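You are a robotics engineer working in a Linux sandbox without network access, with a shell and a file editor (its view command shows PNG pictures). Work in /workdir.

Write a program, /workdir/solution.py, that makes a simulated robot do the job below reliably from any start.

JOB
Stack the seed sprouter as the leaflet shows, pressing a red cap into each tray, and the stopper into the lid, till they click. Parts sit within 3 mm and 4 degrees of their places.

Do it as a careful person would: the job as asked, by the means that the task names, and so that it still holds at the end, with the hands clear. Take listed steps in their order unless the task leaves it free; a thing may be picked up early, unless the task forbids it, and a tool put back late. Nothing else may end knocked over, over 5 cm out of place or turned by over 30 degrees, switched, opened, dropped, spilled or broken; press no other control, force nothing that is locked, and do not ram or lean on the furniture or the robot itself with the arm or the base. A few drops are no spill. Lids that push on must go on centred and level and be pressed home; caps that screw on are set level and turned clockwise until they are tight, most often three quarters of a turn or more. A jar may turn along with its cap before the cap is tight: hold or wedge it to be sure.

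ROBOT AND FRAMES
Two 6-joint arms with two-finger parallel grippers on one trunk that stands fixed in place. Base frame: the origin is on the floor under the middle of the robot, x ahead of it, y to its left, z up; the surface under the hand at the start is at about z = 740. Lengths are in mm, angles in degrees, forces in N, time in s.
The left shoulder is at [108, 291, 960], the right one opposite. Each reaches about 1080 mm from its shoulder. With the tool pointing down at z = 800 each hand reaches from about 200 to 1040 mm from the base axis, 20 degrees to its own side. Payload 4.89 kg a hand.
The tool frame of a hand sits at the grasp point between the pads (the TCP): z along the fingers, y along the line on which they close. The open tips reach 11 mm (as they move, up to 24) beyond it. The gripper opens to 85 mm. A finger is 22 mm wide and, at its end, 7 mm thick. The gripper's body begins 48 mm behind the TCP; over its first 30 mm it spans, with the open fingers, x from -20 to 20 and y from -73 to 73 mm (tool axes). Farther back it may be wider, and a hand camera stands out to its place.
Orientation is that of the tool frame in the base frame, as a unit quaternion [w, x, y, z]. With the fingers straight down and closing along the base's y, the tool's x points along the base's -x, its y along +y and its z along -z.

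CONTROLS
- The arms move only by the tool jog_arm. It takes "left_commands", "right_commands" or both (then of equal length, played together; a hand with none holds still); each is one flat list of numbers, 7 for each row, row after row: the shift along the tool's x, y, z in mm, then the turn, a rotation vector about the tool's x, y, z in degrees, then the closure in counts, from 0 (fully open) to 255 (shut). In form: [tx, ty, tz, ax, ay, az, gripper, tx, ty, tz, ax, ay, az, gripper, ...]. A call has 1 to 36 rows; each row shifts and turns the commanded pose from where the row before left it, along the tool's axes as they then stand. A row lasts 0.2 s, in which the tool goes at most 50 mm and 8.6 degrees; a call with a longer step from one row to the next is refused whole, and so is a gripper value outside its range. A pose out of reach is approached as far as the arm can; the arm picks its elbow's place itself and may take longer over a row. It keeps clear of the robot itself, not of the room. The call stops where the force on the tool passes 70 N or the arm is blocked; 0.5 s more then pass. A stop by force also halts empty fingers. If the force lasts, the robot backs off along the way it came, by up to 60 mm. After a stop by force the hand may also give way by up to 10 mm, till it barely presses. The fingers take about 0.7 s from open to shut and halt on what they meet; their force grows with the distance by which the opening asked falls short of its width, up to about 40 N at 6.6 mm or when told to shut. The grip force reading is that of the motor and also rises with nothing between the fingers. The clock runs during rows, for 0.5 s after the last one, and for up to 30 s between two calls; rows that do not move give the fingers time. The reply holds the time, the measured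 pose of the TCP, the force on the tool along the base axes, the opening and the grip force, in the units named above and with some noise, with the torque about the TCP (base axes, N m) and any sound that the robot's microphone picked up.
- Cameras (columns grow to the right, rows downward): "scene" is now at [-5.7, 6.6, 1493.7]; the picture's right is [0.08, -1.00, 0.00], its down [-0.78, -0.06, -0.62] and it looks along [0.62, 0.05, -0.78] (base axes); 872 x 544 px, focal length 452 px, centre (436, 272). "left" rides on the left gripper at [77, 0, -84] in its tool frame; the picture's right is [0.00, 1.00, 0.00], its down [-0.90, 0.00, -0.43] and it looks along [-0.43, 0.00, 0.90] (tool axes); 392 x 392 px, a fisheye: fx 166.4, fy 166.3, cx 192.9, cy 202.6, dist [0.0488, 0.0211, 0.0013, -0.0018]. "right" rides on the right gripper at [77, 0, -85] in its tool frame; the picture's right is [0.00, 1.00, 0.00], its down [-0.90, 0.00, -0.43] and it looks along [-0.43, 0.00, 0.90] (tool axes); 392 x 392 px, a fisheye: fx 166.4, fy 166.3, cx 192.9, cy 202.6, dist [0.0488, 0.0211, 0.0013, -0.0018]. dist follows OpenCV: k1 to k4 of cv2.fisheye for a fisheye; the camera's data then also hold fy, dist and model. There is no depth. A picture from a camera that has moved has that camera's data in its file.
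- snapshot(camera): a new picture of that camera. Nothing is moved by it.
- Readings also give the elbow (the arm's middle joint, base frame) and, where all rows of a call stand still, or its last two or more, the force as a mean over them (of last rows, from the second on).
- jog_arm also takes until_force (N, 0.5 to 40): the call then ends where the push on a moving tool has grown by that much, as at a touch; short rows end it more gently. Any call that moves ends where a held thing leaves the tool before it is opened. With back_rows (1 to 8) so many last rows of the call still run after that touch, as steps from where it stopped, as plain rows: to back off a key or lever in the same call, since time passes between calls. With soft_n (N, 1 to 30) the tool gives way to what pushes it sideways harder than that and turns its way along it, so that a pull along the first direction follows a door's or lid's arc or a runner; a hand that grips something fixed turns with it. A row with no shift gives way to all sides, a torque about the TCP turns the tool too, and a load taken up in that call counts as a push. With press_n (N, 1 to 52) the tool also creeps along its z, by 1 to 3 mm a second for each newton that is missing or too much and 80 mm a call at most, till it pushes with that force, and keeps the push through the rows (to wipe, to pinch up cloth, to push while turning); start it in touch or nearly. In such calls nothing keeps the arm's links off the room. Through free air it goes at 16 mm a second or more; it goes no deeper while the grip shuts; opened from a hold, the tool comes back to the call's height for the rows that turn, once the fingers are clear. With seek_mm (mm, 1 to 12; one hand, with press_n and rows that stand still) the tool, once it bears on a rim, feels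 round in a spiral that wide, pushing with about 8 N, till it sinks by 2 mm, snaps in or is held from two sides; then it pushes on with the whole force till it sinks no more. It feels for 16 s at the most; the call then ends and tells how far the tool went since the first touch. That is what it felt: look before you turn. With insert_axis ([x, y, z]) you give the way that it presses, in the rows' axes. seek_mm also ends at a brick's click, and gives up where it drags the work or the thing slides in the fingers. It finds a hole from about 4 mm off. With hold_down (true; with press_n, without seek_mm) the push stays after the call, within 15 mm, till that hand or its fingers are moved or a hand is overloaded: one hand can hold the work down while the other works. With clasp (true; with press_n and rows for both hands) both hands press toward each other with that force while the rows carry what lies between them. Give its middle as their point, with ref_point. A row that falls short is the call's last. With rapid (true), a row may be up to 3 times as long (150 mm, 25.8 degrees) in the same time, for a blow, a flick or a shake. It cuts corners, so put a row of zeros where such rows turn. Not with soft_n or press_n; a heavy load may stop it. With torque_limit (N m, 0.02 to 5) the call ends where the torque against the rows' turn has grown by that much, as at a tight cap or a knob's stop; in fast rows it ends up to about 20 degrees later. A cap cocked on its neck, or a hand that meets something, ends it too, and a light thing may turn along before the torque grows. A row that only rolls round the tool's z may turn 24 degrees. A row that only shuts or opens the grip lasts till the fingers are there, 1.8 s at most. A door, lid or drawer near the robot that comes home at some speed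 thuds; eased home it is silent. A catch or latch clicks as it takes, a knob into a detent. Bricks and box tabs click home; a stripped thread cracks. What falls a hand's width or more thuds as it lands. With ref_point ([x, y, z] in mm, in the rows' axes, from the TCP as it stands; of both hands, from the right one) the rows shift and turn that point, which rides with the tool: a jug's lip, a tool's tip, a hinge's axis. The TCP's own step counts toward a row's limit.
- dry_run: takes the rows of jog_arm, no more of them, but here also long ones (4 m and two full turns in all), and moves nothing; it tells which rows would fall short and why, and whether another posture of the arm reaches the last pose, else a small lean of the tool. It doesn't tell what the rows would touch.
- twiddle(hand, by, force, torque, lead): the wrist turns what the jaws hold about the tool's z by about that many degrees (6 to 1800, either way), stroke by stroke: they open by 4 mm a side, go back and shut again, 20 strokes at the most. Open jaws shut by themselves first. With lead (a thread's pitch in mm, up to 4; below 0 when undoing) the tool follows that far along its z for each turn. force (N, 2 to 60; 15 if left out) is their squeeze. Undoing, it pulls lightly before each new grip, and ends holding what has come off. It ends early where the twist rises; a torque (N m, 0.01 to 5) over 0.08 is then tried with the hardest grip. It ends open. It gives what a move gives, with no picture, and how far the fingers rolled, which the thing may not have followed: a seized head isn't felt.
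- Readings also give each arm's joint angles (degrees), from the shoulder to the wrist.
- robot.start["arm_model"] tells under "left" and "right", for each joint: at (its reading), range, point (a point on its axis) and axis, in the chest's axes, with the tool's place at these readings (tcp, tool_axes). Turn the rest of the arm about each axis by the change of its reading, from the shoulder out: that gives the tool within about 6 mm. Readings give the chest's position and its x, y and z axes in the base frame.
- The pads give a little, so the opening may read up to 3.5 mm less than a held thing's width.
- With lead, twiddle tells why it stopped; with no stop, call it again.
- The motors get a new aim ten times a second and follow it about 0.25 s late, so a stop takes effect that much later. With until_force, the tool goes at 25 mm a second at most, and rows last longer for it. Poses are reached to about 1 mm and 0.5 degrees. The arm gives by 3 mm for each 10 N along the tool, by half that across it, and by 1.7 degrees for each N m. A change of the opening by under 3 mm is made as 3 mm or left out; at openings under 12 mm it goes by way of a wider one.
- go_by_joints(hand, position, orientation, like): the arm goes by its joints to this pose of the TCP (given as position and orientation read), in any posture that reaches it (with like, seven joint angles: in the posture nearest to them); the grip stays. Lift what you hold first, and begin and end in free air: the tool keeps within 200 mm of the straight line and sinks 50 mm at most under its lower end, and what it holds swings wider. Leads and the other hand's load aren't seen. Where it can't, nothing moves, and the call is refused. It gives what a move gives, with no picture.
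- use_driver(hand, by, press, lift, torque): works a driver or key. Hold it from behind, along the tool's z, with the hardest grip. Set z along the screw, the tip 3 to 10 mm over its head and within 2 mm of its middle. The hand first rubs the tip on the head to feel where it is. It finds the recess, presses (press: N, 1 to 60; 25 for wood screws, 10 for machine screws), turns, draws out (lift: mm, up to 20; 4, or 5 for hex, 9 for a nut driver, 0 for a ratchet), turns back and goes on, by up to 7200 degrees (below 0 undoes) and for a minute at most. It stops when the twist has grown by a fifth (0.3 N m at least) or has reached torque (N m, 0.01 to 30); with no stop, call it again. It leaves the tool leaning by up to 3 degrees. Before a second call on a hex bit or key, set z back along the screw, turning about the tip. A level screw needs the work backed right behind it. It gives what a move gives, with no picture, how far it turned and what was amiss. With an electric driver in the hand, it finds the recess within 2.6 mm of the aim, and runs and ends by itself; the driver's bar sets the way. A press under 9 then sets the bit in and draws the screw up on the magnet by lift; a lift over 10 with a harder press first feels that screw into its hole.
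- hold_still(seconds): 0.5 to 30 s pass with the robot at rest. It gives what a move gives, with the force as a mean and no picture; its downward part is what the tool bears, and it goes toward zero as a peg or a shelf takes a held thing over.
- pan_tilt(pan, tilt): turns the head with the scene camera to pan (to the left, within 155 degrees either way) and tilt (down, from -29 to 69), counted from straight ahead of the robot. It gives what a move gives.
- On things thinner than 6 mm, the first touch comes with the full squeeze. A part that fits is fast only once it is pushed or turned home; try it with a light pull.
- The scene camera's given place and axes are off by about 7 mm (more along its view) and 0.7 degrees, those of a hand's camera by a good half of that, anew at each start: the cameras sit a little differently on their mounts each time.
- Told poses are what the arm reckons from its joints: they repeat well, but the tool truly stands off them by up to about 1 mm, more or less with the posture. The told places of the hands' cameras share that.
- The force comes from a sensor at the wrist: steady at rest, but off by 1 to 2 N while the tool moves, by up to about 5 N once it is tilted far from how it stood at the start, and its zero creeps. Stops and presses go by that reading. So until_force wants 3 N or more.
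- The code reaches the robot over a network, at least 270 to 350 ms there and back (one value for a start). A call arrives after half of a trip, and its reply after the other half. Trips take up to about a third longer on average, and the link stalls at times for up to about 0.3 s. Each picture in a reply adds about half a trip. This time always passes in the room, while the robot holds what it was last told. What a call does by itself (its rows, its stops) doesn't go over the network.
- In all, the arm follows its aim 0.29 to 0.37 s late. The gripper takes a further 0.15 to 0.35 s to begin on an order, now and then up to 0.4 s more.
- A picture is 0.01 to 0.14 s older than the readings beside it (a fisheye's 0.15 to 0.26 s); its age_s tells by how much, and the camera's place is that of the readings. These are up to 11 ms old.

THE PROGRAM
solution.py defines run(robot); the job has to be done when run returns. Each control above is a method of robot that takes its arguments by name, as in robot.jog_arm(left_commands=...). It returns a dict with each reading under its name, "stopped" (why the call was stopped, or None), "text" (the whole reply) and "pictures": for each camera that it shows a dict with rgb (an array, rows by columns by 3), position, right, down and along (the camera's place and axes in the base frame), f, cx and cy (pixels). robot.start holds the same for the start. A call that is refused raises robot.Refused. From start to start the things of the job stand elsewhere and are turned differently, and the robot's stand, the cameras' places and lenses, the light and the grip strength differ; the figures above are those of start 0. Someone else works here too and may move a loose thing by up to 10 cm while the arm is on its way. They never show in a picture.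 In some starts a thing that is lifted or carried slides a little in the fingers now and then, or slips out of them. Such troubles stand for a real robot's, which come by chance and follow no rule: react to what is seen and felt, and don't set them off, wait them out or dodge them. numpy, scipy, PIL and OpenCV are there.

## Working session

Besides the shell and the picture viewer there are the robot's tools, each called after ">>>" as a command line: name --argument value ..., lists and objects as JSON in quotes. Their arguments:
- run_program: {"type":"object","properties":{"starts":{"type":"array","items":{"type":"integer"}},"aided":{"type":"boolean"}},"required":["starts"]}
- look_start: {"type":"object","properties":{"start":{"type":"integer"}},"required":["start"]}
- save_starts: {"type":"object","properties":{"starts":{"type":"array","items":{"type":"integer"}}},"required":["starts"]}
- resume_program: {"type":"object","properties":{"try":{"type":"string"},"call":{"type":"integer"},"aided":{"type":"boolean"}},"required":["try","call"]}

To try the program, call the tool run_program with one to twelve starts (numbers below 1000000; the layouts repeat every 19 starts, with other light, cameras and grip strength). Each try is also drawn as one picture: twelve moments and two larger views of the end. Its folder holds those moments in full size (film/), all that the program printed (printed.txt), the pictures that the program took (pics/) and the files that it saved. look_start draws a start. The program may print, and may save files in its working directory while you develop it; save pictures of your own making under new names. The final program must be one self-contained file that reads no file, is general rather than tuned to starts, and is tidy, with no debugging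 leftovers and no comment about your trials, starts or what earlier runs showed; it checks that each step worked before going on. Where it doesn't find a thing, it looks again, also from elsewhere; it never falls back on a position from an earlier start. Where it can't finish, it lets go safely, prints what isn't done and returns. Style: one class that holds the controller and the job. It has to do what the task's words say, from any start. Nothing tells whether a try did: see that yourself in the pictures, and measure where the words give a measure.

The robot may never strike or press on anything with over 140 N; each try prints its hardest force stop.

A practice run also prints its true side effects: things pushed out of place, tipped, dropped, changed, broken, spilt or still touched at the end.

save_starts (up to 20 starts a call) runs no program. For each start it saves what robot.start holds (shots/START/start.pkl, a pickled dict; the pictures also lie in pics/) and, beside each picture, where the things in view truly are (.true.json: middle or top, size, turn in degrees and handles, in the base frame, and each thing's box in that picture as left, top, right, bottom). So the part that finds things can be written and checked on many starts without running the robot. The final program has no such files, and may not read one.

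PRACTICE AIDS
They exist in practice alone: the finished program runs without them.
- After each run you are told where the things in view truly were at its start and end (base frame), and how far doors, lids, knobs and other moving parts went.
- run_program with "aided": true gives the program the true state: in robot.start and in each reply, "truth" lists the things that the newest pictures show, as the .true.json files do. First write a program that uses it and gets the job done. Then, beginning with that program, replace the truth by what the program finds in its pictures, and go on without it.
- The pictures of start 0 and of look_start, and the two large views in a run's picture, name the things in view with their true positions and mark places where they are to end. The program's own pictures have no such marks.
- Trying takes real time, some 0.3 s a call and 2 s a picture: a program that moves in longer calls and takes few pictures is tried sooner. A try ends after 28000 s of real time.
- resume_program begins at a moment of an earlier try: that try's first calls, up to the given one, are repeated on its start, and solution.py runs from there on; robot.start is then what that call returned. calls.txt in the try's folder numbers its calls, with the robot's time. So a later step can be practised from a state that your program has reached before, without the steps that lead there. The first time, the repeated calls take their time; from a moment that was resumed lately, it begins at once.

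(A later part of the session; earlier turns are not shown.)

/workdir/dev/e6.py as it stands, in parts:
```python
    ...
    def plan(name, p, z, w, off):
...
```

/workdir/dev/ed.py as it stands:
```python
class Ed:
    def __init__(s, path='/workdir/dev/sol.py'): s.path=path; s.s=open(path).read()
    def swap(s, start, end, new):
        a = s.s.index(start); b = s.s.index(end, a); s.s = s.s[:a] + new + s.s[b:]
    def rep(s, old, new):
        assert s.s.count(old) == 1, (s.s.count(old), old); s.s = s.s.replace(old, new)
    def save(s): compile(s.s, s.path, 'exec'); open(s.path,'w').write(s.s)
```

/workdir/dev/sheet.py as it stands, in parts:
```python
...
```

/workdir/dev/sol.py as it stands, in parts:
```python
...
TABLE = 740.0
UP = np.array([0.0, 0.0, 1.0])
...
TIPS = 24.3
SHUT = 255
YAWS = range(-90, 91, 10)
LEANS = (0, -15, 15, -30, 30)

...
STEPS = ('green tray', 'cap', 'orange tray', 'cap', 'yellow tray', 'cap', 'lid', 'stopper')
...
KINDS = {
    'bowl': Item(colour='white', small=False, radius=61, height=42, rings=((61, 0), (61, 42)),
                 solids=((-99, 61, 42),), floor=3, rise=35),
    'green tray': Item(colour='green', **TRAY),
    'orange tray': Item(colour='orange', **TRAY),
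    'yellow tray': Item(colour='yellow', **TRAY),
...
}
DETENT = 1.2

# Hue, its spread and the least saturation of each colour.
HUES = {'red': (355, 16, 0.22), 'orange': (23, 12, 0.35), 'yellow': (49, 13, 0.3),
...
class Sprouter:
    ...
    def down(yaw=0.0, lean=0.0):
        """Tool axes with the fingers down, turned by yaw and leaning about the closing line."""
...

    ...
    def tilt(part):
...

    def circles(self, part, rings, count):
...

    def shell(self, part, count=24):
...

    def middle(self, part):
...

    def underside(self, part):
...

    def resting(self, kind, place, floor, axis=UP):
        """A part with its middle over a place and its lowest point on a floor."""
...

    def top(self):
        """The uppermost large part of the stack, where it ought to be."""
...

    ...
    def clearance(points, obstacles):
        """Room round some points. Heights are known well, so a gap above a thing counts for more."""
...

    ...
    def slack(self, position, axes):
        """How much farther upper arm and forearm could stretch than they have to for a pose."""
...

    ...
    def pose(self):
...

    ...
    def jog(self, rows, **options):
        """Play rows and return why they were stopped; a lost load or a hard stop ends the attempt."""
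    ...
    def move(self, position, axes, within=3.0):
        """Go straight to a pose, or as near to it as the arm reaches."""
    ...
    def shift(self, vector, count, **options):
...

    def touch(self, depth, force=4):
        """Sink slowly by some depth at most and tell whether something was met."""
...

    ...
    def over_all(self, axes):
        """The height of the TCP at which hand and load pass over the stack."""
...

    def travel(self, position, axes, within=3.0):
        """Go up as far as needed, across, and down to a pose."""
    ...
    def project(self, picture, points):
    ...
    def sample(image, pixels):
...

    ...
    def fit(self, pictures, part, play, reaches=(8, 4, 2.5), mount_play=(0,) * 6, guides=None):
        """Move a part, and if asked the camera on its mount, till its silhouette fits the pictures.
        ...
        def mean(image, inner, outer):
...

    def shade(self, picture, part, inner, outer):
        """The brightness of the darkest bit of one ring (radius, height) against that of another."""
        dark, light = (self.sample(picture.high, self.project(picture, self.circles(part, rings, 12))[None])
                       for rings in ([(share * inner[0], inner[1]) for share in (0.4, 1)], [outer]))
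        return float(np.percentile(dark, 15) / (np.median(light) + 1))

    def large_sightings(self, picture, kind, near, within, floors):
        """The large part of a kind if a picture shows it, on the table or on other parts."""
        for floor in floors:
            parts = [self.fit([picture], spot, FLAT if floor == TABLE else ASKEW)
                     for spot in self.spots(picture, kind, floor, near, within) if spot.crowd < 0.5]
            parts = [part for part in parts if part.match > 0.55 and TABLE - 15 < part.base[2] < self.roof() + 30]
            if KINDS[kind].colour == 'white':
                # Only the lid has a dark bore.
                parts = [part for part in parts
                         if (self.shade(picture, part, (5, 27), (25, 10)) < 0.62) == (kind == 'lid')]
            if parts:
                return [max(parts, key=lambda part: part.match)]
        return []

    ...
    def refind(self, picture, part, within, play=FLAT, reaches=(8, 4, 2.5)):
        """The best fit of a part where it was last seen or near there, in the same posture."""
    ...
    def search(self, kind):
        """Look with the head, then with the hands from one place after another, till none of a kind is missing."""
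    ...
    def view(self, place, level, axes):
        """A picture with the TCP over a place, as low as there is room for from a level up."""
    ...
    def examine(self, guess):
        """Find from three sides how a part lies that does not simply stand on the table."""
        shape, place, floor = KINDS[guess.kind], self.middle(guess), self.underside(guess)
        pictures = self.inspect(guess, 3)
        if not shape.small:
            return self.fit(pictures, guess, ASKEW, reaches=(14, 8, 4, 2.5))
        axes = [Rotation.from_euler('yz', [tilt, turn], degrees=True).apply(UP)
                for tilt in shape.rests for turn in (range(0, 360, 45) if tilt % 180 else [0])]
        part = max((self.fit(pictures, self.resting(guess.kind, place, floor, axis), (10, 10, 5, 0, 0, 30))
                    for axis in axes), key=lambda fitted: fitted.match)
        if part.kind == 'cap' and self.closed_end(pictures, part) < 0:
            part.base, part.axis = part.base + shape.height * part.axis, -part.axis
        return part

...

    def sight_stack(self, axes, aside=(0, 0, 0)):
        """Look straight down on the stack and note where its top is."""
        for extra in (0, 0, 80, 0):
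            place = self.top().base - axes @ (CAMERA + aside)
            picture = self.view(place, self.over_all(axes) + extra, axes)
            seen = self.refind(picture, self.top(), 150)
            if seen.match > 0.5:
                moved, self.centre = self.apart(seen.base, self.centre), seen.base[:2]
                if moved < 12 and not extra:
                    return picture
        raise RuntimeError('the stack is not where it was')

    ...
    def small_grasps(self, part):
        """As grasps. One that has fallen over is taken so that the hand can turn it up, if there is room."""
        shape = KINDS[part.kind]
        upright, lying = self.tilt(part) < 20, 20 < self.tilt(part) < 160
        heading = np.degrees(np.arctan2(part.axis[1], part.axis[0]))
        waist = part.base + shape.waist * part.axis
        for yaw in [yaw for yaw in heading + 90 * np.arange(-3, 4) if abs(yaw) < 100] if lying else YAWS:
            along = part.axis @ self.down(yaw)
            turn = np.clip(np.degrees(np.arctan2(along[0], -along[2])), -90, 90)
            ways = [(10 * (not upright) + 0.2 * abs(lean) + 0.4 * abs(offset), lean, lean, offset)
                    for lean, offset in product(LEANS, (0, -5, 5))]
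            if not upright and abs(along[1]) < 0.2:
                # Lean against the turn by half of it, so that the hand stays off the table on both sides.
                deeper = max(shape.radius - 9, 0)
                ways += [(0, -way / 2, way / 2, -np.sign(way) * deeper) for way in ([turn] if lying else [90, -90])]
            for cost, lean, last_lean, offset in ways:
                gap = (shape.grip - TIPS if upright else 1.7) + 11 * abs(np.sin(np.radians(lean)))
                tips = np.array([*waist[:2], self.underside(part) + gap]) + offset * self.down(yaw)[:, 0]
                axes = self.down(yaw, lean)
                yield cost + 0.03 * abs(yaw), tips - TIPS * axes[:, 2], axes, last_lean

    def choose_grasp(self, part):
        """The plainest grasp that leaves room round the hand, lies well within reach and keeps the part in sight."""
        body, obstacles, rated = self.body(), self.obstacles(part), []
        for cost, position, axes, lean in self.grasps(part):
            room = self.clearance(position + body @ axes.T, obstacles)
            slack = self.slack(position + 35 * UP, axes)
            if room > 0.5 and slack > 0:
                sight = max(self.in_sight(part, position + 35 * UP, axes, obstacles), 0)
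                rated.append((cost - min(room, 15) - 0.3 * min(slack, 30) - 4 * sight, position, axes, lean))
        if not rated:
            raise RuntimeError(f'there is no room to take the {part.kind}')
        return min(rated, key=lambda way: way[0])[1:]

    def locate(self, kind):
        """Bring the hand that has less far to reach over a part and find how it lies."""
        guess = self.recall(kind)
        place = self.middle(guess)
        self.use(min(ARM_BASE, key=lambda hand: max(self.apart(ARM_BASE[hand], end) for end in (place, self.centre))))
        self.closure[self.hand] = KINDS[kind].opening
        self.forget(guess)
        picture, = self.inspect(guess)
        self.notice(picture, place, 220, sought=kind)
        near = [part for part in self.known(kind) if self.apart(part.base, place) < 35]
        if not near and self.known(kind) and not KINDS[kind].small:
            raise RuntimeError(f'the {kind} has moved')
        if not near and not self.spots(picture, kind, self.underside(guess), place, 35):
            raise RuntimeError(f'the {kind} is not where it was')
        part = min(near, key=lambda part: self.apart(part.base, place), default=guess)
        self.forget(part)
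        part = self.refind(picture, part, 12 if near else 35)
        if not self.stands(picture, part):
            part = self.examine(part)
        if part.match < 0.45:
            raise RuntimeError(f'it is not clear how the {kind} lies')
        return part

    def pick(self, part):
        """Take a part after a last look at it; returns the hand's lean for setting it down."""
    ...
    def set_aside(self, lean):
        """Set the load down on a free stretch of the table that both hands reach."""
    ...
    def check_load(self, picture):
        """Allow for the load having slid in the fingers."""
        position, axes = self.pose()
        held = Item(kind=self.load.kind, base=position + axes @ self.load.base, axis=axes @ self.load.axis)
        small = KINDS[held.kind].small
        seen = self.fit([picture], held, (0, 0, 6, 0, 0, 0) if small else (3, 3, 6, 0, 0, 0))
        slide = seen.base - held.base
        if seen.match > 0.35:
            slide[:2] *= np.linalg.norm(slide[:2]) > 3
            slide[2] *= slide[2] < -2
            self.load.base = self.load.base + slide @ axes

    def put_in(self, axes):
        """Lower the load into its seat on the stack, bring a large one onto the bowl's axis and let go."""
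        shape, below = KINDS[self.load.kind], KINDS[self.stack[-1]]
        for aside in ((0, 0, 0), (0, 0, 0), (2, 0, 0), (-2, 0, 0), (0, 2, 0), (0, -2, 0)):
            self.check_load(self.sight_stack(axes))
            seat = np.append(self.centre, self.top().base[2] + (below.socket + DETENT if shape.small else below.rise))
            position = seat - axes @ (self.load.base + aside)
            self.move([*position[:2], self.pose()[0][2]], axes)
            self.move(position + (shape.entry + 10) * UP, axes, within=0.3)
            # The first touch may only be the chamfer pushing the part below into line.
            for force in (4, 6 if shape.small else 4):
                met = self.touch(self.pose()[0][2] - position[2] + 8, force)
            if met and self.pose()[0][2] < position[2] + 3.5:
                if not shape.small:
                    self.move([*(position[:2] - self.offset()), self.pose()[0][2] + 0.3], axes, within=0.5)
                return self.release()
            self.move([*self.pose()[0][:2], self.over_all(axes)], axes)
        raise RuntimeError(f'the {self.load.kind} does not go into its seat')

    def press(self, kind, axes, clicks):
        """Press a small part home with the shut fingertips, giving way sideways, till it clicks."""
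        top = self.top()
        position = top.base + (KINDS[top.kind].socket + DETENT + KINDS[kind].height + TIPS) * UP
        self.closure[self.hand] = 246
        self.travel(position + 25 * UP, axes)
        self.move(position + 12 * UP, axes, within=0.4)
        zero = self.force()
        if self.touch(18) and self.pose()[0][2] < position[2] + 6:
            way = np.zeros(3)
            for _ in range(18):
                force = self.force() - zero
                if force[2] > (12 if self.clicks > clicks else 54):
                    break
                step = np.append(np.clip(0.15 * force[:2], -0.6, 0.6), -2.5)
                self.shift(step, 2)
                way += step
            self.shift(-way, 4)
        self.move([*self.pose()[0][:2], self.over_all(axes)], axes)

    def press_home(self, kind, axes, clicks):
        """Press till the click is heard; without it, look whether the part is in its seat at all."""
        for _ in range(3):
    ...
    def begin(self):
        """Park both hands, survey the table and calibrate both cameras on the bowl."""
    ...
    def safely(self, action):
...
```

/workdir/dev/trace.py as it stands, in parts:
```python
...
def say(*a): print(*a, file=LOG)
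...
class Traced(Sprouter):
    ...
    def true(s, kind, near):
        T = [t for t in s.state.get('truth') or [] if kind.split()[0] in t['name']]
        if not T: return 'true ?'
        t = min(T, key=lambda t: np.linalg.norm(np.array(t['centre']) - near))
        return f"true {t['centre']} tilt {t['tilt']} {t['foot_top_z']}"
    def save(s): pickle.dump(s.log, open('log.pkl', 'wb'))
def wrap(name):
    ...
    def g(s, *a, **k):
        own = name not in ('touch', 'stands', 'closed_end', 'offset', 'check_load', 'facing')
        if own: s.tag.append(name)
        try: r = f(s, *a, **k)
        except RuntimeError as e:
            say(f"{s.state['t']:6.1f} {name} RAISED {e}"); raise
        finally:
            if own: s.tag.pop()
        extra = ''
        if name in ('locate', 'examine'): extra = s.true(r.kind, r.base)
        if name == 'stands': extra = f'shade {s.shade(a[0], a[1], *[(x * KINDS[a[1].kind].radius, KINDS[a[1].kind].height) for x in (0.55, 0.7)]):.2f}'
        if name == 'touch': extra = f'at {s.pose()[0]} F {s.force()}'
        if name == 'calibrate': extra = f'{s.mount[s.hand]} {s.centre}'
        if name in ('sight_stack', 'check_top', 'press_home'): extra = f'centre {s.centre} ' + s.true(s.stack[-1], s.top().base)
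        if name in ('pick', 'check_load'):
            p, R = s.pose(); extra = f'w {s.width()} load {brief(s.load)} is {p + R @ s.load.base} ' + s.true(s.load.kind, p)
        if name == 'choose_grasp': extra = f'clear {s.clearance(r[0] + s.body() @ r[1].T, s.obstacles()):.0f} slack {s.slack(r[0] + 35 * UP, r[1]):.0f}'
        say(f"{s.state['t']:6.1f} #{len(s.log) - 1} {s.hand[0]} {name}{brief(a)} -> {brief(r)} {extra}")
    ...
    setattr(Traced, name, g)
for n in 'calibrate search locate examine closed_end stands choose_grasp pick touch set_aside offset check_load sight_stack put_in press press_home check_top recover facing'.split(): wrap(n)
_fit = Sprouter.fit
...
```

```bash
cd /workdir; cp dev/sol.py dev/sol_v4.py; cat > /tmp/e.py <<'E'
import sys; sys.path.insert(0,'/workdir/dev')
from ed import Ed
e=Ed()
e.swap("    def shade(self","    def large_sightings",'''    def brightness(self, picture, part, radii, height):
        """The brightness along some circles round a part's axis."""
        points = self.circles(part, [(radius, height) for radius in radii], 12)
        return self.sample(picture.high, self.project(picture, points)[None]) + 1

    def has_bore(self, picture, part):
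        """Whether a white part is dark in its middle, as the lid is and the bowl is not."""
        bore, face = self.brightness(picture, part, (2, 5), 27), self.brightness(picture, part, (25,), 10)
        return np.percentile(bore, 15) < 0.62 * np.median(face)

    def evenness(self, picture, part):
        """How evenly a small part's top face is lit, up to 1. A hollow or a plug in its place shows as uneven."""
        shape = KINDS[part.kind]
        face = self.brightness(picture, part, shape.radius * np.array([0.15, 0.35, 0.55, 0.7]), shape.height)
        return float(np.percentile(face, 10) / np.percentile(face, 90))

''')
e.swap("                # Only the lid has a dark bore.","            if parts:\n                return [max","                parts = [part for part in parts if self.has_bore(picture, part) == (kind == 'lid')]\n")
e.swap("        part = max((self.fit(pictures, self.resting(guess.kind","    def sight_stack",'''        fits = [self.fit(pictures, self.resting(guess.kind, place, floor, axis), (10, 10, 5, 0, 0, 30))
                for axis in axes]
        # Upright and on its head it has much the same outline, but not the same face.
        even = np.median([self.evenness(picture, fits[0]) for picture in pictures]) > EVEN
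        part = max(fits[:-1] if even else fits[1:], key=lambda fitted: fitted.match)
        return self.right_way_round(part) if part.kind == 'cap' and 20 < self.tilt(part) < 160 else part

    def right_way_round(self, cap):
        """Look at the near end of a lying cap to tell whether it is the closed or the hollow one."""
        other = Item(kind='cap', base=2 * self.middle(cap) - cap.base, axis=-cap.axis, match=cap.match)
        near, far = sorted((cap, other), key=lambda way: way.axis[0])
        axes = self.down(np.degrees(np.arctan2(far.axis[1], far.axis[0])))
        picture = self.view(self.middle(cap) + 45 * near.axis, self.underside(cap) + 45, axes)
        return near if self.evenness(picture, self.refind(picture, near, 6)) > 0.7 else far

    def stands(self, picture, part):
        """Whether a part plainly stands upright on the table."""
        if self.tilt(part) > 1 or part.base[2] > TABLE + 1:
            return False
        if KINDS[part.kind].small:
            return part.match > 0.75 and self.evenness(picture, part) > EVEN
        return part.match > 0.6

''')
e.rep("DETENT = 1.2\n","DETENT = 1.2\nEVEN = 0.82\n")
e.rep("np.arctan2(along[0], -along[2])), -90, 90)","np.arctan2(along[0], -along[2])), -75, 75)")
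e.swap("                # Lean against the turn by half","            for cost, lean, last_lean, offset in ways",'''                # Half of the turn comes before the grasp, so that the hand stays off the table on both sides.
                ways += [(0, -way / 2, way / 2, -3 * np.sign(way)) for way in ([turn] if lying else [75, -75])]
''')
e.rep('''        if not rated:
            raise RuntimeError(f'there is no room to take the {part.kind}')
''','''        if not rated:
            if KINDS[part.kind].small:
                self.rake(part)
            raise RuntimeError(f'there was no room to take the {part.kind}')
''')
e.rep('''    def locate(self, kind):''','''    def rake(self, part):
        """Put the shut fingertips on a small part that is hemmed in and draw it to where there is more room."""
        self.closure[self.hand] = FIST
        body, obstacles = self.body(), self.obstacles(part)
        crest = np.append(self.middle(part)[:2], self.shell(part)[:, 2].max())
        pull = max((22 * self.down(yaw)[:, 0] for yaw in range(0, 360, 15)),
                   key=lambda pull: self.clearance((crest + pull)[None], obstacles))
        rated = []
        for yaw, lean in product(YAWS, LEANS):
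            axes = self.down(yaw, lean)
            lowest = (body @ axes.T)[np.isclose((body @ axes.T)[:, 2], (body @ axes.T)[:, 2].min(), atol=0.1)]
            position = crest + (0 if lean else 0.2) * pull - lowest.mean(0)
            room = min(self.clearance(position + body @ axes.T, obstacles), self.slack(position + 35 * UP, axes))
            if room > 0.5:
                rated.append((min(room, 8) - 0.3 * abs(lean) - 0.02 * abs(yaw), position, axes))
        if rated:
            _, position, axes = max(rated, key=lambda way: way[0])
            self.travel(position + 35 * UP, axes)
            self.move(position + 15 * UP, axes, within=0.6)
            if self.touch(19) and self.pose()[0][2] < position[2] + 4:
                self.shift(pull - 0.6 * UP, 10)
            self.move(self.pose()[0] + 35 * UP, axes)

    def locate(self, kind):''')
e.rep("SHUT = 255\n","SHUT = 255\nFIST = 246\n")
e.rep("        self.closure[self.hand] = 246\n","        self.closure[self.hand] = FIST\n")
e.rep('''        slide = seen.base - held.base
        if seen.match > 0.35:
            slide[:2] *= np.linalg.norm(slide[:2]) > 3
            slide[2] *= slide[2] < -2
''','''        slide, sight = seen.base - held.base, self.middle(held) - picture.position
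        if seen.match > 0.35:
            slide[:2] *= np.linalg.norm(slide[:2]) > 3
            # A camera that looks straight down on the load can't tell its height.
            slide[2] *= slide[2] < -2 and np.hypot(*sight[:2]) > 50
''')
e.rep("met = self.touch(self.pose()[0][2] - position[2] + 8, force)","met = self.touch(max(self.pose()[0][2] - position[2], 0) + 8, force)")
e.rep('''        if self.touch(18) and self.pose()[0][2] < position[2] + 6:
            way = np.zeros(3)''','''        seated = self.touch(18) and self.pose()[0][2] < position[2] + 6
        if seated:
            way = np.zeros(3)''')
e.rep('''            self.shift(-way, 4)
        self.move([*self.pose()[0][:2], self.over_all(axes)], axes)
''','''            self.shift(-way, 4)
        self.move([*self.pose()[0][:2], self.over_all(axes)], axes)
        if not seated:
            raise RuntimeError(f'the {kind} is not felt in its seat')
''')
e.save()
E
python3 /tmp/e.py
sed -i "s/'closed_end', //; s/examine closed_end stands/examine right_way_round rake evenness stands/; s/name not in ('touch', 'stands',/name not in ('touch', 'evenness', 'stands',/; /if name == 'stands': extra/d; s/if name in ('locate', 'examine'): extra/if name in ('locate', 'examine', 'right_way_round'): extra/; s/tilt {t\['tilt'\]} /tilt {t['tilt']} yaw {t['yaw']} /" dev/trace.py
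cat > dev/stress.py <<'E'

class Stress(Traced):
    """dev only: each time a small part has been taken upright, lets it fall again as planned."""
    def add(s, kind):
        step = len(STEPS) - len(s.todo)
        if step >= len(s.plan) or s.plan[step] == 'end':
            s.todo.clear(); return
        if not s.plan[step]: return super().add(kind)
        part = s.locate(kind)
        lean = s.pick(part)
        if s.tilt(part) > 20:
            s.set_aside(lean); return
        where, yaw, lean, height = s.plan[step].pop(0)
        axes = s.down(yaw, lean)
        place = s.centre + where
        floor = s.top().base[2] + KINDS[s.stack[-1]].floor if np.hypot(*where) < 60 else TABLE
        s.travel(np.append(place, floor + height) - axes @ s.middle(s.load), axes)
        say('   DROP', kind, where, yaw, lean, height)
        s.robot.jog_arm(**{s.hand + '_commands': ([0.] * 6 + [110]) * 4})
        s.jog([np.zeros(6)] * 6)
    def run(s):
        n = 0
        while s.todo and n < 60:
            n += 1
            try:
                s.add(s.todo[0]) if s.stack else s.begin()
            except (RuntimeError, s.robot.Refused) as trouble:
                say('Trying again:', trouble); s.safely(s.recover)
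def run(robot):
    s = Stress(robot)
    g = [t for t in robot.start['truth'] if 'green' in t['name']][0]['centre']
    s.plan = PLANS[int(g[0])]
    try: s.run()
    finally: s.save()
E
cat dev/sol.py dev/trace.py dev/stress.py > solution.py
cat >> solution.py <<'E'
PLANS = {657: [None, [((-130, 0), 20, 55, 40), ((-130, 20), -50, -55, 40), ((-120, -20), 80, 55, 60), ((46, 0), 0, -50, 45), ((0, 47), 0, 50, 45), ((-33, -33), 30, 50, 45)], 'end'],
         550: [None, [((0, -47), 80, 50, 45), ((-47, 0), 60, 50, 45), ((12, 5), 0, 50, 45), ((72, 0), 0, -50, 95), ((-130, 0), 0, -60, 120), ((-130, 0), 0, 60, 150)], 'end']}
E
python3 -c "import ast;ast.parse(open('solution.py').read())"
```

```text
(no output)
```

>>> run_program --starts '[0,8]' --aided true

```text
start 0: the program ran to its end; ended at 2289 s after 1216 calls; force stops 1, the hardest at 81 N; side effects: none; picture: runs/022_start0/film.png
truly, at the start (base frame, mm): green seed tray middle [657.0, 482.0, 758.0], turned 65.0 degrees; orange seed tray middle [663.0, -57.0, 758.0], turned -24.0 degrees; yellow seed tray middle [770.0, 136.0, 758.0], turned 104.0 degrees; sprouter lid middle [616.0, -274.0, 753.0], turned -153.0 degrees; siphon cap middle [551.0, 327.0, 748.0], turned -44.0 degrees; siphon cap middle [435.0, 235.0, 748.0], turned 62.0 degrees; siphon cap middle [391.0, 51.0, 748.0], turned 78.0 degrees; vent stopper middle [762.0, 276.0, 750.0], turned 114.0 degrees; sprouter bowl middle [580.0, 100.0, 761.0], turned -90.0 degrees
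truly, at the end (base frame, mm): green seed tray middle [582.0, 104.0, 793.0], turned 64.0 degrees; orange seed tray middle [663.0, -57.0, 758.0], turned -24.0 degrees; yellow seed tray middle [770.0, 136.0, 758.0], turned 104.0 degrees; sprouter lid middle [616.0, -274.0, 753.0], turned -153.0 degrees; siphon cap middle [551.0, 327.0, 748.0], turned -44.0 degrees; siphon cap middle [587.0, 152.0, 794.0], turned 15.0 degrees; siphon cap middle [390.0, 141.0, 748.0], turned -90.0 degrees; vent stopper middle [762.0, 276.0, 750.0], turned 114.0 degrees; sprouter bowl middle [582.0, 104.0, 761.0], turned -88.0 degrees

start 8: the program ran to its end; ended at 3114 s after 1507 calls; force stops 0; side effects: none; picture: runs/022_start8/film.png
truly, at the start (base frame, mm): green seed tray middle [550.0, 356.0, 758.0], turned -152.0 degrees; orange seed tray middle [698.0, -69.0, 758.0], turned -18.0 degrees; yellow seed tray middle [771.0, 190.0, 758.0], turned -32.0 degrees; sprouter lid middle [419.0, -28.0, 753.0], turned 108.0 degrees; siphon cap middle [555.0, -181.0, 748.0], turned -164.0 degrees; siphon cap middle [516.0, -151.0, 748.0], turned 129.0 degrees; siphon cap middle [687.0, 34.0, 748.0], turned -97.0 degrees; vent stopper middle [753.0, 402.0, 750.0], turned 87.0 degrees; sprouter bowl middle [580.0, 100.0, 761.0], turned -90.0 degrees; pot of basil middle [970.0, 597.0, 865.0], turned -90.0 degrees
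truly, at the end (base frame, mm): green seed tray middle [582.0, 100.0, 793.0], turned -152.0 degrees; orange seed tray middle [698.0, -69.0, 758.0], turned -18.0 degrees; yellow seed tray middle [771.0, 190.0, 758.0], turned -32.0 degrees; sprouter lid middle [419.0, -28.0, 753.0], turned 108.0 degrees; siphon cap middle [555.0, -181.0, 748.0], turned -164.0 degrees; siphon cap middle [411.0, 188.0, 748.0], turned 91.0 degrees; siphon cap middle [296.0, 94.0, 748.0], turned -145.0 degrees; vent stopper middle [753.0, 402.0, 750.0], turned 87.0 degrees; sprouter bowl middle [581.0, 100.0, 761.0], turned -90.0 degrees
```

```bash
cd /workdir; cat > dev/st.py <<'E'
# digest of stress runs
import re,sys
for run in sys.argv[1:]:
    print('==',run); ev=[]
    for l in open(run+'/log.txt'):
        l=l.rstrip()
        m=re.search(r'evenness.*-> ([\d.]+)',l)
        if m: ev.append(m[1])
        m=re.search(r'#(\d+) (.) locate.*-> <(\w+) \[(.*?)\] ax (\[.*?\]) m ([\d.]+)> true (.*?) tilt (\d+)',l)
        if m: print(f'#{m[1]}',m[2],m[3],'ev',' '.join(ev),'ax',m[5],'m',m[6],'true',m[7].replace('.0',''),m[8],end=' '); ev=[]
        m=re.search(r'choose_grasp.*R\(yaw (\S+) lean (\S+)\)',l)
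        if m: print('grasp',m[1],m[2],end=' ')
        m=re.search(r' pick\(.* w ([\d.]+)',l)
        if m: print('w',m[1])
        if ' rake(' in l: print('rake',end=' ')
        if 'DROP' in l or 'Trying' in l or ('STOP' in l and 'held thing' not in l): print('  >>',l[:110].strip())
E
python3 dev/st.py runs/022_start0 | head -70
```

```text
== runs/022_start0
grasp -0 0 w 4.1
#16 l cap ev 0.96 ax [0.0, 0.0, 1.0] m 0.86 true [391, 51, 748] 0 grasp -0 0 w 15.6
  >> STOP stopped in row 2 (left hand): the force on the tool passed its limit at 81 N (the readings are from af
  >> Trying again: stopped in row 2 (left hand): the force on the tool passed its limit at 81 N (the readings are f
#19 l cap ev 0.95 ax [0.0, 0.0, 1.0] m 0.87 true [390, 70, 748] 0 grasp -0 0 w 15.6
  >> DROP cap (-130, 20) -50 -55 40
  >> Trying again: the cap slipped out of the fingers
#22 l cap ev 0.98 ax [0.0, 0.0, 1.0] m 0.82 true [435, 235, 748] 0 grasp -0 0 w 15.6
  >> DROP cap (-120, -20) 80 55 60
  >> Trying again: the cap slipped out of the fingers
#25 l cap ev 0.88 ax [0.0, 0.0, 1.0] m 0.77 true [436, 239, 748] 90 grasp -0 0 w 16.0
  >> DROP cap (46, 0) 0 -50 45
  >> Trying again: the cap slipped out of the fingers
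#32 l cap ev 0.73 0.68 0.76 0.77 ax [-1.0, 0.02, -0.0] m 0.49 true [627, 100, 797] 46 grasp -1 30   >> Trying again: the fingers missed the cap
#39 l cap ev 0.84 0.73 0.75 0.28 ax [1.0, -0.08, 0.0] m 0.52 true [629, 98, 794] 90 rake   >> Trying again: there was no room to take the cap
#45 l cap ev 0.86 0.73 0.81 0.28 ax [1.0, -0.03, 0.0] m 0.61 true [629, 98, 794] 90 rake   >> Trying again: there was no room to take the cap
#51 l cap ev 0.86 0.70 0.80 0.19 ax [1.0, 0.02, 0.0] m 0.51 true [629, 98, 794] 90 rake   >> Trying again: there was no room to take the cap
#57 l cap ev 0.86 0.72 0.85 0.32 ax [1.0, -0.0, -0.0] m 0.58 true [629, 98, 794] 90 rake   >> Trying again: there was no room to take the cap
#63 l cap ev 0.83 0.68 0.71 0.38 ax [1.0, 0.02, -0.0] m 0.48 true [629, 98, 794] 90 rake   >> Trying again: there was no room to take the cap
#69 l cap ev 0.81 0.72 0.80 0.35 ax [1.0, 0.04, -0.0] m 0.53 true [629, 98, 794] 90 rake   >> Trying again: there was no room to take the cap
#74 l cap ev 0.78 0.69 0.87 ax [0.0, -0.0, -1.0] m 0.54 true [614, 98, 794] 0 grasp -0 38 w 16.0
#76 l cap ev 0.92 ax [0.0, 0.0, 1.0] m 0.76 true [408, 10, 748] 90 grasp -0 0 w 16.0
  >> DROP cap (0, 47) 0 50 45
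  >> Trying again: the cap slipped out of the fingers
#82 l cap ev 0.18 0.40 0.19 ax [0.0, -0.0, -1.0] m 0.47 true [592, 147, 794] 180 rake   >> Trying again: there was no room to take the cap
#87 l cap ev 0.17 0.36 0.28 ax [0.0, -0.0, -1.0] m 0.51 true [592, 147, 794] 180 rake   >> Trying again: there was no room to take the cap
#92 l cap ev 0.11 0.37 0.24 ax [0.0, -0.0, -1.0] m 0.55 true [592, 147, 794] 180 rake   >> Trying again: there was no room to take the cap
#97 l cap ev 0.18 0.38 0.18 ax [0.0, -0.0, -1.0] m 0.52 true [592, 146, 794] 180 rake   >> Trying again: there was no room to take the cap
#102 l cap ev 0.15 0.35 0.22 ax [0.0, 0.0, -1.0] m 0.52 true [592, 146, 794] 180 rake   >> Trying again: there was no room to take the cap
#107 l cap ev 0.20 0.37 0.20 ax [0.0, -0.0, -1.0] m 0.51 true [592, 146, 794] 180 rake   >> Trying again: there was no room to take the cap
#112 l cap ev 0.16 0.36 0.20 ax [0.0, -0.0, -1.0] m 0.56 true [592, 146, 794] 180 rake   >> Trying again: there was no room to take the cap
#117 l cap ev 0.10 0.41 0.19 ax [0.0, -0.0, -1.0] m 0.52 true [592, 146, 794] 180 rake   >> Trying again: there was no room to take the cap
#122 l cap ev 0.20 0.30 0.21 ax [0.0, -0.0, -1.0] m 0.57 true [592, 146, 794] 180 rake   >> Trying again: there was no room to take the cap
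#133 l cap ev 0.15 0.34 0.19 ax [0.0, -0.0, -1.0] m 0.46 true [592, 152, 794] 180 rake   >> Trying again: there was no room to take the cap
#138 l cap ev 0.13 0.34 0.16 ax [0.0, -0.0, -1.0] m 0.52 true [592, 152, 794] 180 rake   >> Trying again: there was no room to take the cap
  >> Trying again: it is not clear how the cap lies
  >> Trying again: it is not clear how the cap lies
#167 l cap ev 0.18 0.33 0.15 0.11 0.94 0.81 0.21 0.30 0.16 ax [0.0, -0.0, -1.0] m 0.50 true [592, 152, 794] 180 rake   >> Trying again: there was no room to take the cap
  >> Trying again: it is not clear how the cap lies
#184 l cap ev 0.07 0.46 0.58 0.94 0.14 0.30 0.16 ax [0.0, 0.0, -1.0] m 0.47 true [589, 154, 794] 180 rake   >> Trying again: there was no room to take the cap
#189 l cap ev 0.24 0.38 0.27 ax [0.0, 0.0, -1.0] m 0.68 true [589, 153, 794] 180 rake   >> Trying again: there was no room to take the cap
#204 l cap ev 0.84 0.82 0.77 0.79 ax [-0.9, -0.45, 0.0] m 0.74 true [394, 190, 748] 90 grasp 26 38 w 16.0
#215 l cap ev 0.13 0.45 0.31 ax [0.0, -0.0, -1.0] m 0.56 true [589, 153, 794] 180 rake   >> Trying again: there was no room to take the cap
  >> Trying again: it is not clear how the cap lies
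#231 l cap ev 0.19 0.93 0.80 0.95 ax [0.0, 0.0, 1.0] m 0.80 true [395, 191, 748] 0 grasp -0 0 w 16.0
  >> DROP cap (-33, -33) 30 50 45
  >> Trying again: the cap slipped out of the fingers
#244 l cap ev 0.89 0.89 0.91 0.86 ax [-0.96, 0.27, 0.0] m 0.49 true [536, 111, 794] 90 rake   >> Trying again: there was no room to take the cap
#250 l cap ev 0.84 0.86 0.87 0.84 ax [-0.97, 0.25, -0.0] m 0.46 true [536, 111, 794] 90 grasp -14 -30   >> Trying again: the fingers missed the cap
#256 l cap ev 0.17 0.36 0.30 ax [0.0, 0.0, -1.0] m 0.60 true [587, 153, 794] 180 rake   >> Trying again: there was no room to take the cap
#262 l cap ev 0.86 0.86 0.84 0.82 ax [-0.97, 0.23, -0.0] m 0.46 true [534, 111, 794] 90 rake   >> Trying again: there was no room to take the cap
#267 l cap ev 0.17 0.40 0.35 ax [0.0, -0.0, -1.0] m 0.69 true [587, 152, 794] 180 rake   >> Trying again: there was no room to take the cap
#273 l cap ev 0.88 0.59 0.88 0.82 ax [-1.0, 0.01, -0.0] m 0.47 true [534, 110, 794] 90 rake   >> Trying again: there was no room to take the cap
#278 l cap ev 0.12 0.39 0.21 ax [0.0, -0.0, -1.0] m 0.56 true [587, 152, 794] 180 rake   >> Trying again: there was no room to take the cap
  >> Trying again: it is not clear how the cap lies
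  >> Trying again: it is not clear how the cap lies
#294 l cap ev 0.20 0.19 0.34 0.13 0.19 0.38 0.15 0.35 0.21 ax [0.0, -0.0, -1.0] m 0.58 true [587, 152, 794] 180 rake   >> Trying again: there was no room to take the cap
  >> Trying again: it is not clear how the cap lies
  >> Trying again: it is not clear how the cap lies
  >> Trying again: it is not clear how the cap lies
#315 l cap ev 0.16 0.23 0.33 0.19 0.22 0.28 0.15 0.19 0.27 0.14 0.41 0.29 ax [0.0, -0.0, -1.0] m 0.63 true [587, 152, 794] 180 rake   >> Trying again: there was no room to take the cap
#320 l cap ev 0.20 0.26 0.31 ax [0.0, 0.0, -1.0] m 0.45 true [549, 106, 794] 180 grasp -10 -38 w 15.6
  >> Trying again: it is not clear how the cap lies
#337 l cap ev 0.62 0.23 0.72 0.94 0.14 0.33 0.26 ax [0.0, 0.0, -1.0] m 0.61 true [586, 152, 794] 180 rake   >> Trying again: there was no room to take the cap
#342 l cap ev 0.13 0.34 0.24 ax [0.0, -0.0, -1.0] m 0.62 true [586, 152, 794] 180 rake   >> Trying again: there was no room to take the cap
#353 l cap ev 0.12 0.34 0.36 ax [0.0, 0.0, -1.0] m 0.62 true [586, 152, 794] 180 rake   >> Trying again: there was no room to take the cap
#358 l cap ev 0.12 0.25 0.43 ax [0.0, -0.0, -1.0] m 0.59 true [586, 152, 794] 180 rake   >> Trying again: there was no room to take the cap
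#363 l cap ev 0.15 0.37 0.30 ax [0.0, -0.0, -1.0] m 0.70 true [586, 153, 794] 180 rake   >> Trying again: there was no room to take the cap
#368 l cap ev 0.20 0.36 0.27 ax [0.0, 0.0, -1.0] m 0.71 true [586, 153, 794] 180 rake   >> Trying again: there was no room to take the cap
```

```bash
cd /workdir; python3 dev/st.py runs/022_start8 | cut -c1-190 | head -48; grep -B3 -A1 'rake(' runs/022_start0/log.txt | grep -E 'touch|rake' | cut -c1-150 | head -12; grep -B4 'passed its limit' runs/022_start0/log.txt | cut -c1-200 | head -6; python3 dev/sheet.py runs/022_start0 "[25,29,30,31,32,36,37,38,39,80,81,82,242,243,244,245]" "(136,120,256,240)" 4 380
```

```text
== runs/022_start8
grasp -0 0 w 3.7
#16 l cap ev 0.97 ax [0.0, 0.0, 1.0] m 0.93 true [687, 34, 748] 0 grasp -60 0 w 15.2
  >> DROP cap (0, -47) 80 50 45
  >> Trying again: the cap slipped out of the fingers
#23 l cap ev 0.49 0.62 0.44 0.42 ax [0.66, -0.75, -0.0] m 0.61 true [577, 55, 794] 90 rake   >> Trying again: there was no room to take the cap
#29 l cap ev 0.47 0.67 0.45 0.51 ax [0.64, -0.77, -0.0] m 0.55 true [577, 55, 794] 90 rake   >> Trying again: there was no room to take the cap
#35 l cap ev 0.47 0.65 0.49 0.27 ax [0.64, -0.77, 0.0] m 0.59 true [577, 55, 794] 90 rake   >> Trying again: there was no room to take the cap
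#41 l cap ev 0.47 0.64 0.48 0.24 ax [0.68, -0.74, 0.0] m 0.54 true [578, 55, 794] 90 rake   >> Trying again: there was no room to take the cap
#47 l cap ev 0.50 0.62 0.47 0.29 ax [0.65, -0.76, -0.0] m 0.55 true [578, 55, 794] 90 rake   >> Trying again: there was no room to take the cap
#53 l cap ev 0.48 0.63 0.43 0.34 ax [0.65, -0.76, -0.0] m 0.57 true [578, 55, 794] 90 rake   >> Trying again: there was no room to take the cap
#59 l cap ev 0.51 0.64 0.44 0.22 ax [0.65, -0.76, 0.0] m 0.55 true [578, 55, 794] 90 rake   >> Trying again: there was no room to take the cap
#65 l cap ev 0.41 0.66 0.46 0.31 ax [0.66, -0.75, 0.0] m 0.58 true [578, 55, 794] 90 rake   >> Trying again: there was no room to take the cap
#71 l cap ev 0.48 0.66 0.45 0.27 ax [0.63, -0.78, 0.0] m 0.59 true [577, 55, 794] 90 rake   >> Trying again: there was no room to take the cap
#77 l cap ev 0.50 0.63 0.45 0.27 ax [0.65, -0.76, -0.0] m 0.59 true [577, 55, 794] 90 rake   >> Trying again: there was no room to take the cap
#83 l cap ev 0.52 0.68 0.45 0.30 ax [0.64, -0.77, 0.0] m 0.57 true [577, 55, 794] 90 rake   >> Trying again: there was no room to take the cap
#89 l cap ev 0.56 0.68 0.48 0.45 ax [0.66, -0.75, -0.0] m 0.57 true [578, 55, 794] 90 rake   >> Trying again: there was no room to take the cap
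#95 l cap ev 0.50 0.63 0.49 0.36 ax [0.69, -0.73, 0.0] m 0.58 true [578, 55, 794] 90 rake   >> Trying again: there was no room to take the cap
#101 l cap ev 0.55 0.66 0.55 0.29 ax [0.65, -0.76, -0.0] m 0.57 true [578, 55, 794] 90 rake   >> Trying again: there was no room to take the cap
#107 l cap ev 0.48 0.63 0.41 0.30 ax [0.66, -0.75, -0.0] m 0.62 true [578, 55, 794] 90 rake   >> Trying again: there was no room to take the cap
#113 l cap ev 0.49 0.64 0.52 0.31 ax [0.66, -0.75, 0.0] m 0.59 true [578, 55, 794] 90 rake   >> Trying again: there was no room to take the cap
#119 l cap ev 0.48 0.70 0.42 0.32 ax [0.65, -0.76, 0.0] m 0.62 true [578, 55, 794] 90 rake   >> Trying again: there was no room to take the cap
#125 l cap ev 0.53 0.67 0.44 0.42 ax [0.67, -0.75, 0.0] m 0.57 true [578, 55, 794] 90 rake   >> Trying again: there was no room to take the cap
#131 l cap ev 0.65 0.69 0.59 0.40 ax [0.69, -0.72, 0.0] m 0.61 true [578, 57, 794] 90 rake   >> Trying again: there was no room to take the cap
#137 l cap ev 0.61 0.70 0.60 0.33 ax [0.7, -0.71, -0.0] m 0.61 true [578, 57, 794] 90 rake   >> Trying again: there was no room to take the cap
#143 l cap ev 0.56 0.70 0.62 0.39 ax [0.67, -0.75, -0.0] m 0.59 true [578, 57, 794] 90 rake   >> Trying again: there was no room to take the cap
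#149 l cap ev 0.55 0.72 0.42 0.38 ax [0.67, -0.74, 0.0] m 0.61 true [578, 57, 794] 90 rake   >> Trying again: there was no room to take the cap
#155 l cap ev 0.65 0.75 0.58 0.29 ax [0.65, -0.76, -0.0] m 0.61 true [578, 57, 794] 90 rake   >> Trying again: there was no room to take the cap
#161 l cap ev 0.59 0.72 0.55 0.40 ax [0.66, -0.75, -0.0] m 0.58 true [578, 57, 794] 90 rake   >> Trying again: there was no room to take the cap
#167 l cap ev 0.57 0.70 0.50 0.49 ax [0.67, -0.75, -0.0] m 0.62 true [579, 57, 794] 90 rake   >> Trying again: there was no room to take the cap
#173 l cap ev 0.56 0.71 0.57 0.27 ax [0.68, -0.73, 0.0] m 0.58 true [582, 57, 794] 90 rake   >> Trying again: there was no room to take the cap
#179 l cap ev 0.82 0.82 0.78 0.25 ax [0.65, -0.76, 0.0] m 0.70 true [582, 73, 794] 90 grasp -50 0 w 16.1
#181 l cap ev 0.90 ax [0.0, 0.0, 1.0] m 0.83 true [410, 190, 748] 90 grasp -0 0 w 16.1
  >> DROP cap (-47, 0) 60 50 45
  >> Trying again: the cap slipped out of the fingers
#188 l cap ev 0.60 0.57 0.61 0.25 ax [0.32, 0.95, 0.0] m 0.67 true [538, 93, 794] 90 rake   >> Trying again: there was no room to take the cap
#194 l cap ev 0.58 0.54 0.56 0.23 ax [0.34, 0.94, -0.0] m 0.58 true [538, 93, 794] 90 rake   >> Trying again: there was no room to take the cap
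#200 l cap ev 0.52 0.51 0.61 0.23 ax [0.29, 0.96, -0.0] m 0.56 true [538, 93, 794] 90 rake   >> Trying again: there was no room to take the cap
#206 l cap ev 0.62 0.74 0.61 0.41 ax [0.16, 0.99, -0.0] m 0.66 true [544, 93, 794] 90 grasp -9 -30 w 17.1
#212 l cap ev 0.84 0.81 0.78 0.19 ax [0.02, -1.0, -0.0] m 0.85 true [411, 189, 748] 90 grasp -89 -38 w 16.1
#214 l cap ev 0.97 ax [0.0, 0.0, 1.0] m 0.92 true [408, 190, 748] 0 grasp -0 0 w 16.1
  >> DROP cap (12, 5) 0 50 45
  >> Trying again: the cap slipped out of the fingers
#221 l cap ev 0.75 0.67 0.78 0.62 ax [0.99, 0.14, -0.0] m 0.59 true [624, 109, 794] 90 grasp 8 30   >> Trying again: the fingers missed the cap
#228 l cap ev 0.73 0.55 0.67 0.79 ax [-0.84, -0.54, 0.0] m 0.56 true [627, 112, 794] 90 rake   >> Trying again: there was no room to take the cap
#234 l cap ev 0.67 0.73 0.66 0.57 ax [0.86, 0.51, 0.0] m 0.57 true [627, 112, 794] 90 rake   >> Trying again: there was no room to take the cap
#240 l cap ev 0.72 0.75 0.65 0.69 ax [0.8, 0.59, 0.0] m 0.56 true [627, 112, 794] 90 rake   >> Trying again: there was no room to take the cap
#246 l cap ev 0.69 0.71 0.67 0.70 ax [-0.85, -0.53, 0.0] m 0.58 true [627, 112, 794] 90 rake   >> Trying again: there was no room to take the cap
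 313.2 #39 l touch(19) -> False at [624.6  97.3 826.9] F [2.1 0.  4.3]
 314.6 #39 l rake(<cap [621.2  97.8 795. ] ax [1.0, -0.08, 0.0] m 0.52>) -> None 
 345.9 #45 l touch(19) -> False at [624.5  97.  827. ] F [-1.1  0.3  3.5]
 347.2 #45 l rake(<cap [621.   97.3 794.7] ax [1.0, -0.03, 0.0] m 0.61>) -> None 
 378.1 #51 l touch(19) -> False at [623.7  96.6 827.5] F [-0.4 -0.5  3.4]
 379.4 #51 l rake(<cap [620.8  96.2 795.8] ax [1.0, 0.02, 0.0] m 0.51>) -> None 
 410.8 #57 l touch(19) -> True at [625.6  97.4 827.4] F [ 0.7 -0.4  2.4]
 415.1 #57 l rake(<cap [621.8  97.  794.1] ax [1.0, -0.0, -0.0] m 0.58>) -> None 
 449.6 #63 l touch(19) -> False at [625.3  97.  827.2] F [-1.2 -0.2  4.9]
 450.9 #63 l rake(<cap [621.6  97.2 794.4] ax [1.0, 0.02, -0.0] m 0.48>) -> None 
 481.9 #69 l touch(19) -> True at [625.2  97.3 827.6] F [ 0.3 -0.3  2.2]
 486.2 #69 l rake(<cap [621.4  97.4 794.6] ax [1.0, 0.04, -0.0] m 0.53>) -> None 
 105.7 #16 l locate(cap) -> <cap [392.7  50.3 740. ] ax [0.0, 0.0, 1.0] m 0.86> true [391.0, 51.0, 748.0] tilt 0 yaw 78.0 [740.0, 757.0]
 105.7 #16 l choose_grasp(<cap [392.7  50.3 740. ] ax [0.0, 0.0, 1.0] m 0.86>) -> ([392.7  50.3 770. ], R(yaw -0 lean 0), 0) clear 57 slack 419
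 119.5 #17 l touch(29.80) -> False at [392.4  50.1 770.2] F [-0.1 -0.1  0.2]
 123.2 #17 l pick(<cap [392.7  50.3 740. ] ax [0.0, 0.0, 1.0] m 0.86>) -> 0 w 15.6 load <cap [-0.4  0.  30.2] ax [-0.0, 0.0, -1.0] m 0.00> is [393.8  50.8 833. ] true [393.0, 51.0, 841.0] tilt 1 yaw 7
   STOP stopped in row 2 (left hand): the force on the tool passed its limit at 81 N (the readings are from after the stop); the commanded pose is now the measured one
Trying again: stopped in row 2 (left hand): the force on the tool passed its limit at 81 N (the readings are from after the stop); the commanded pose is now the measured one
```

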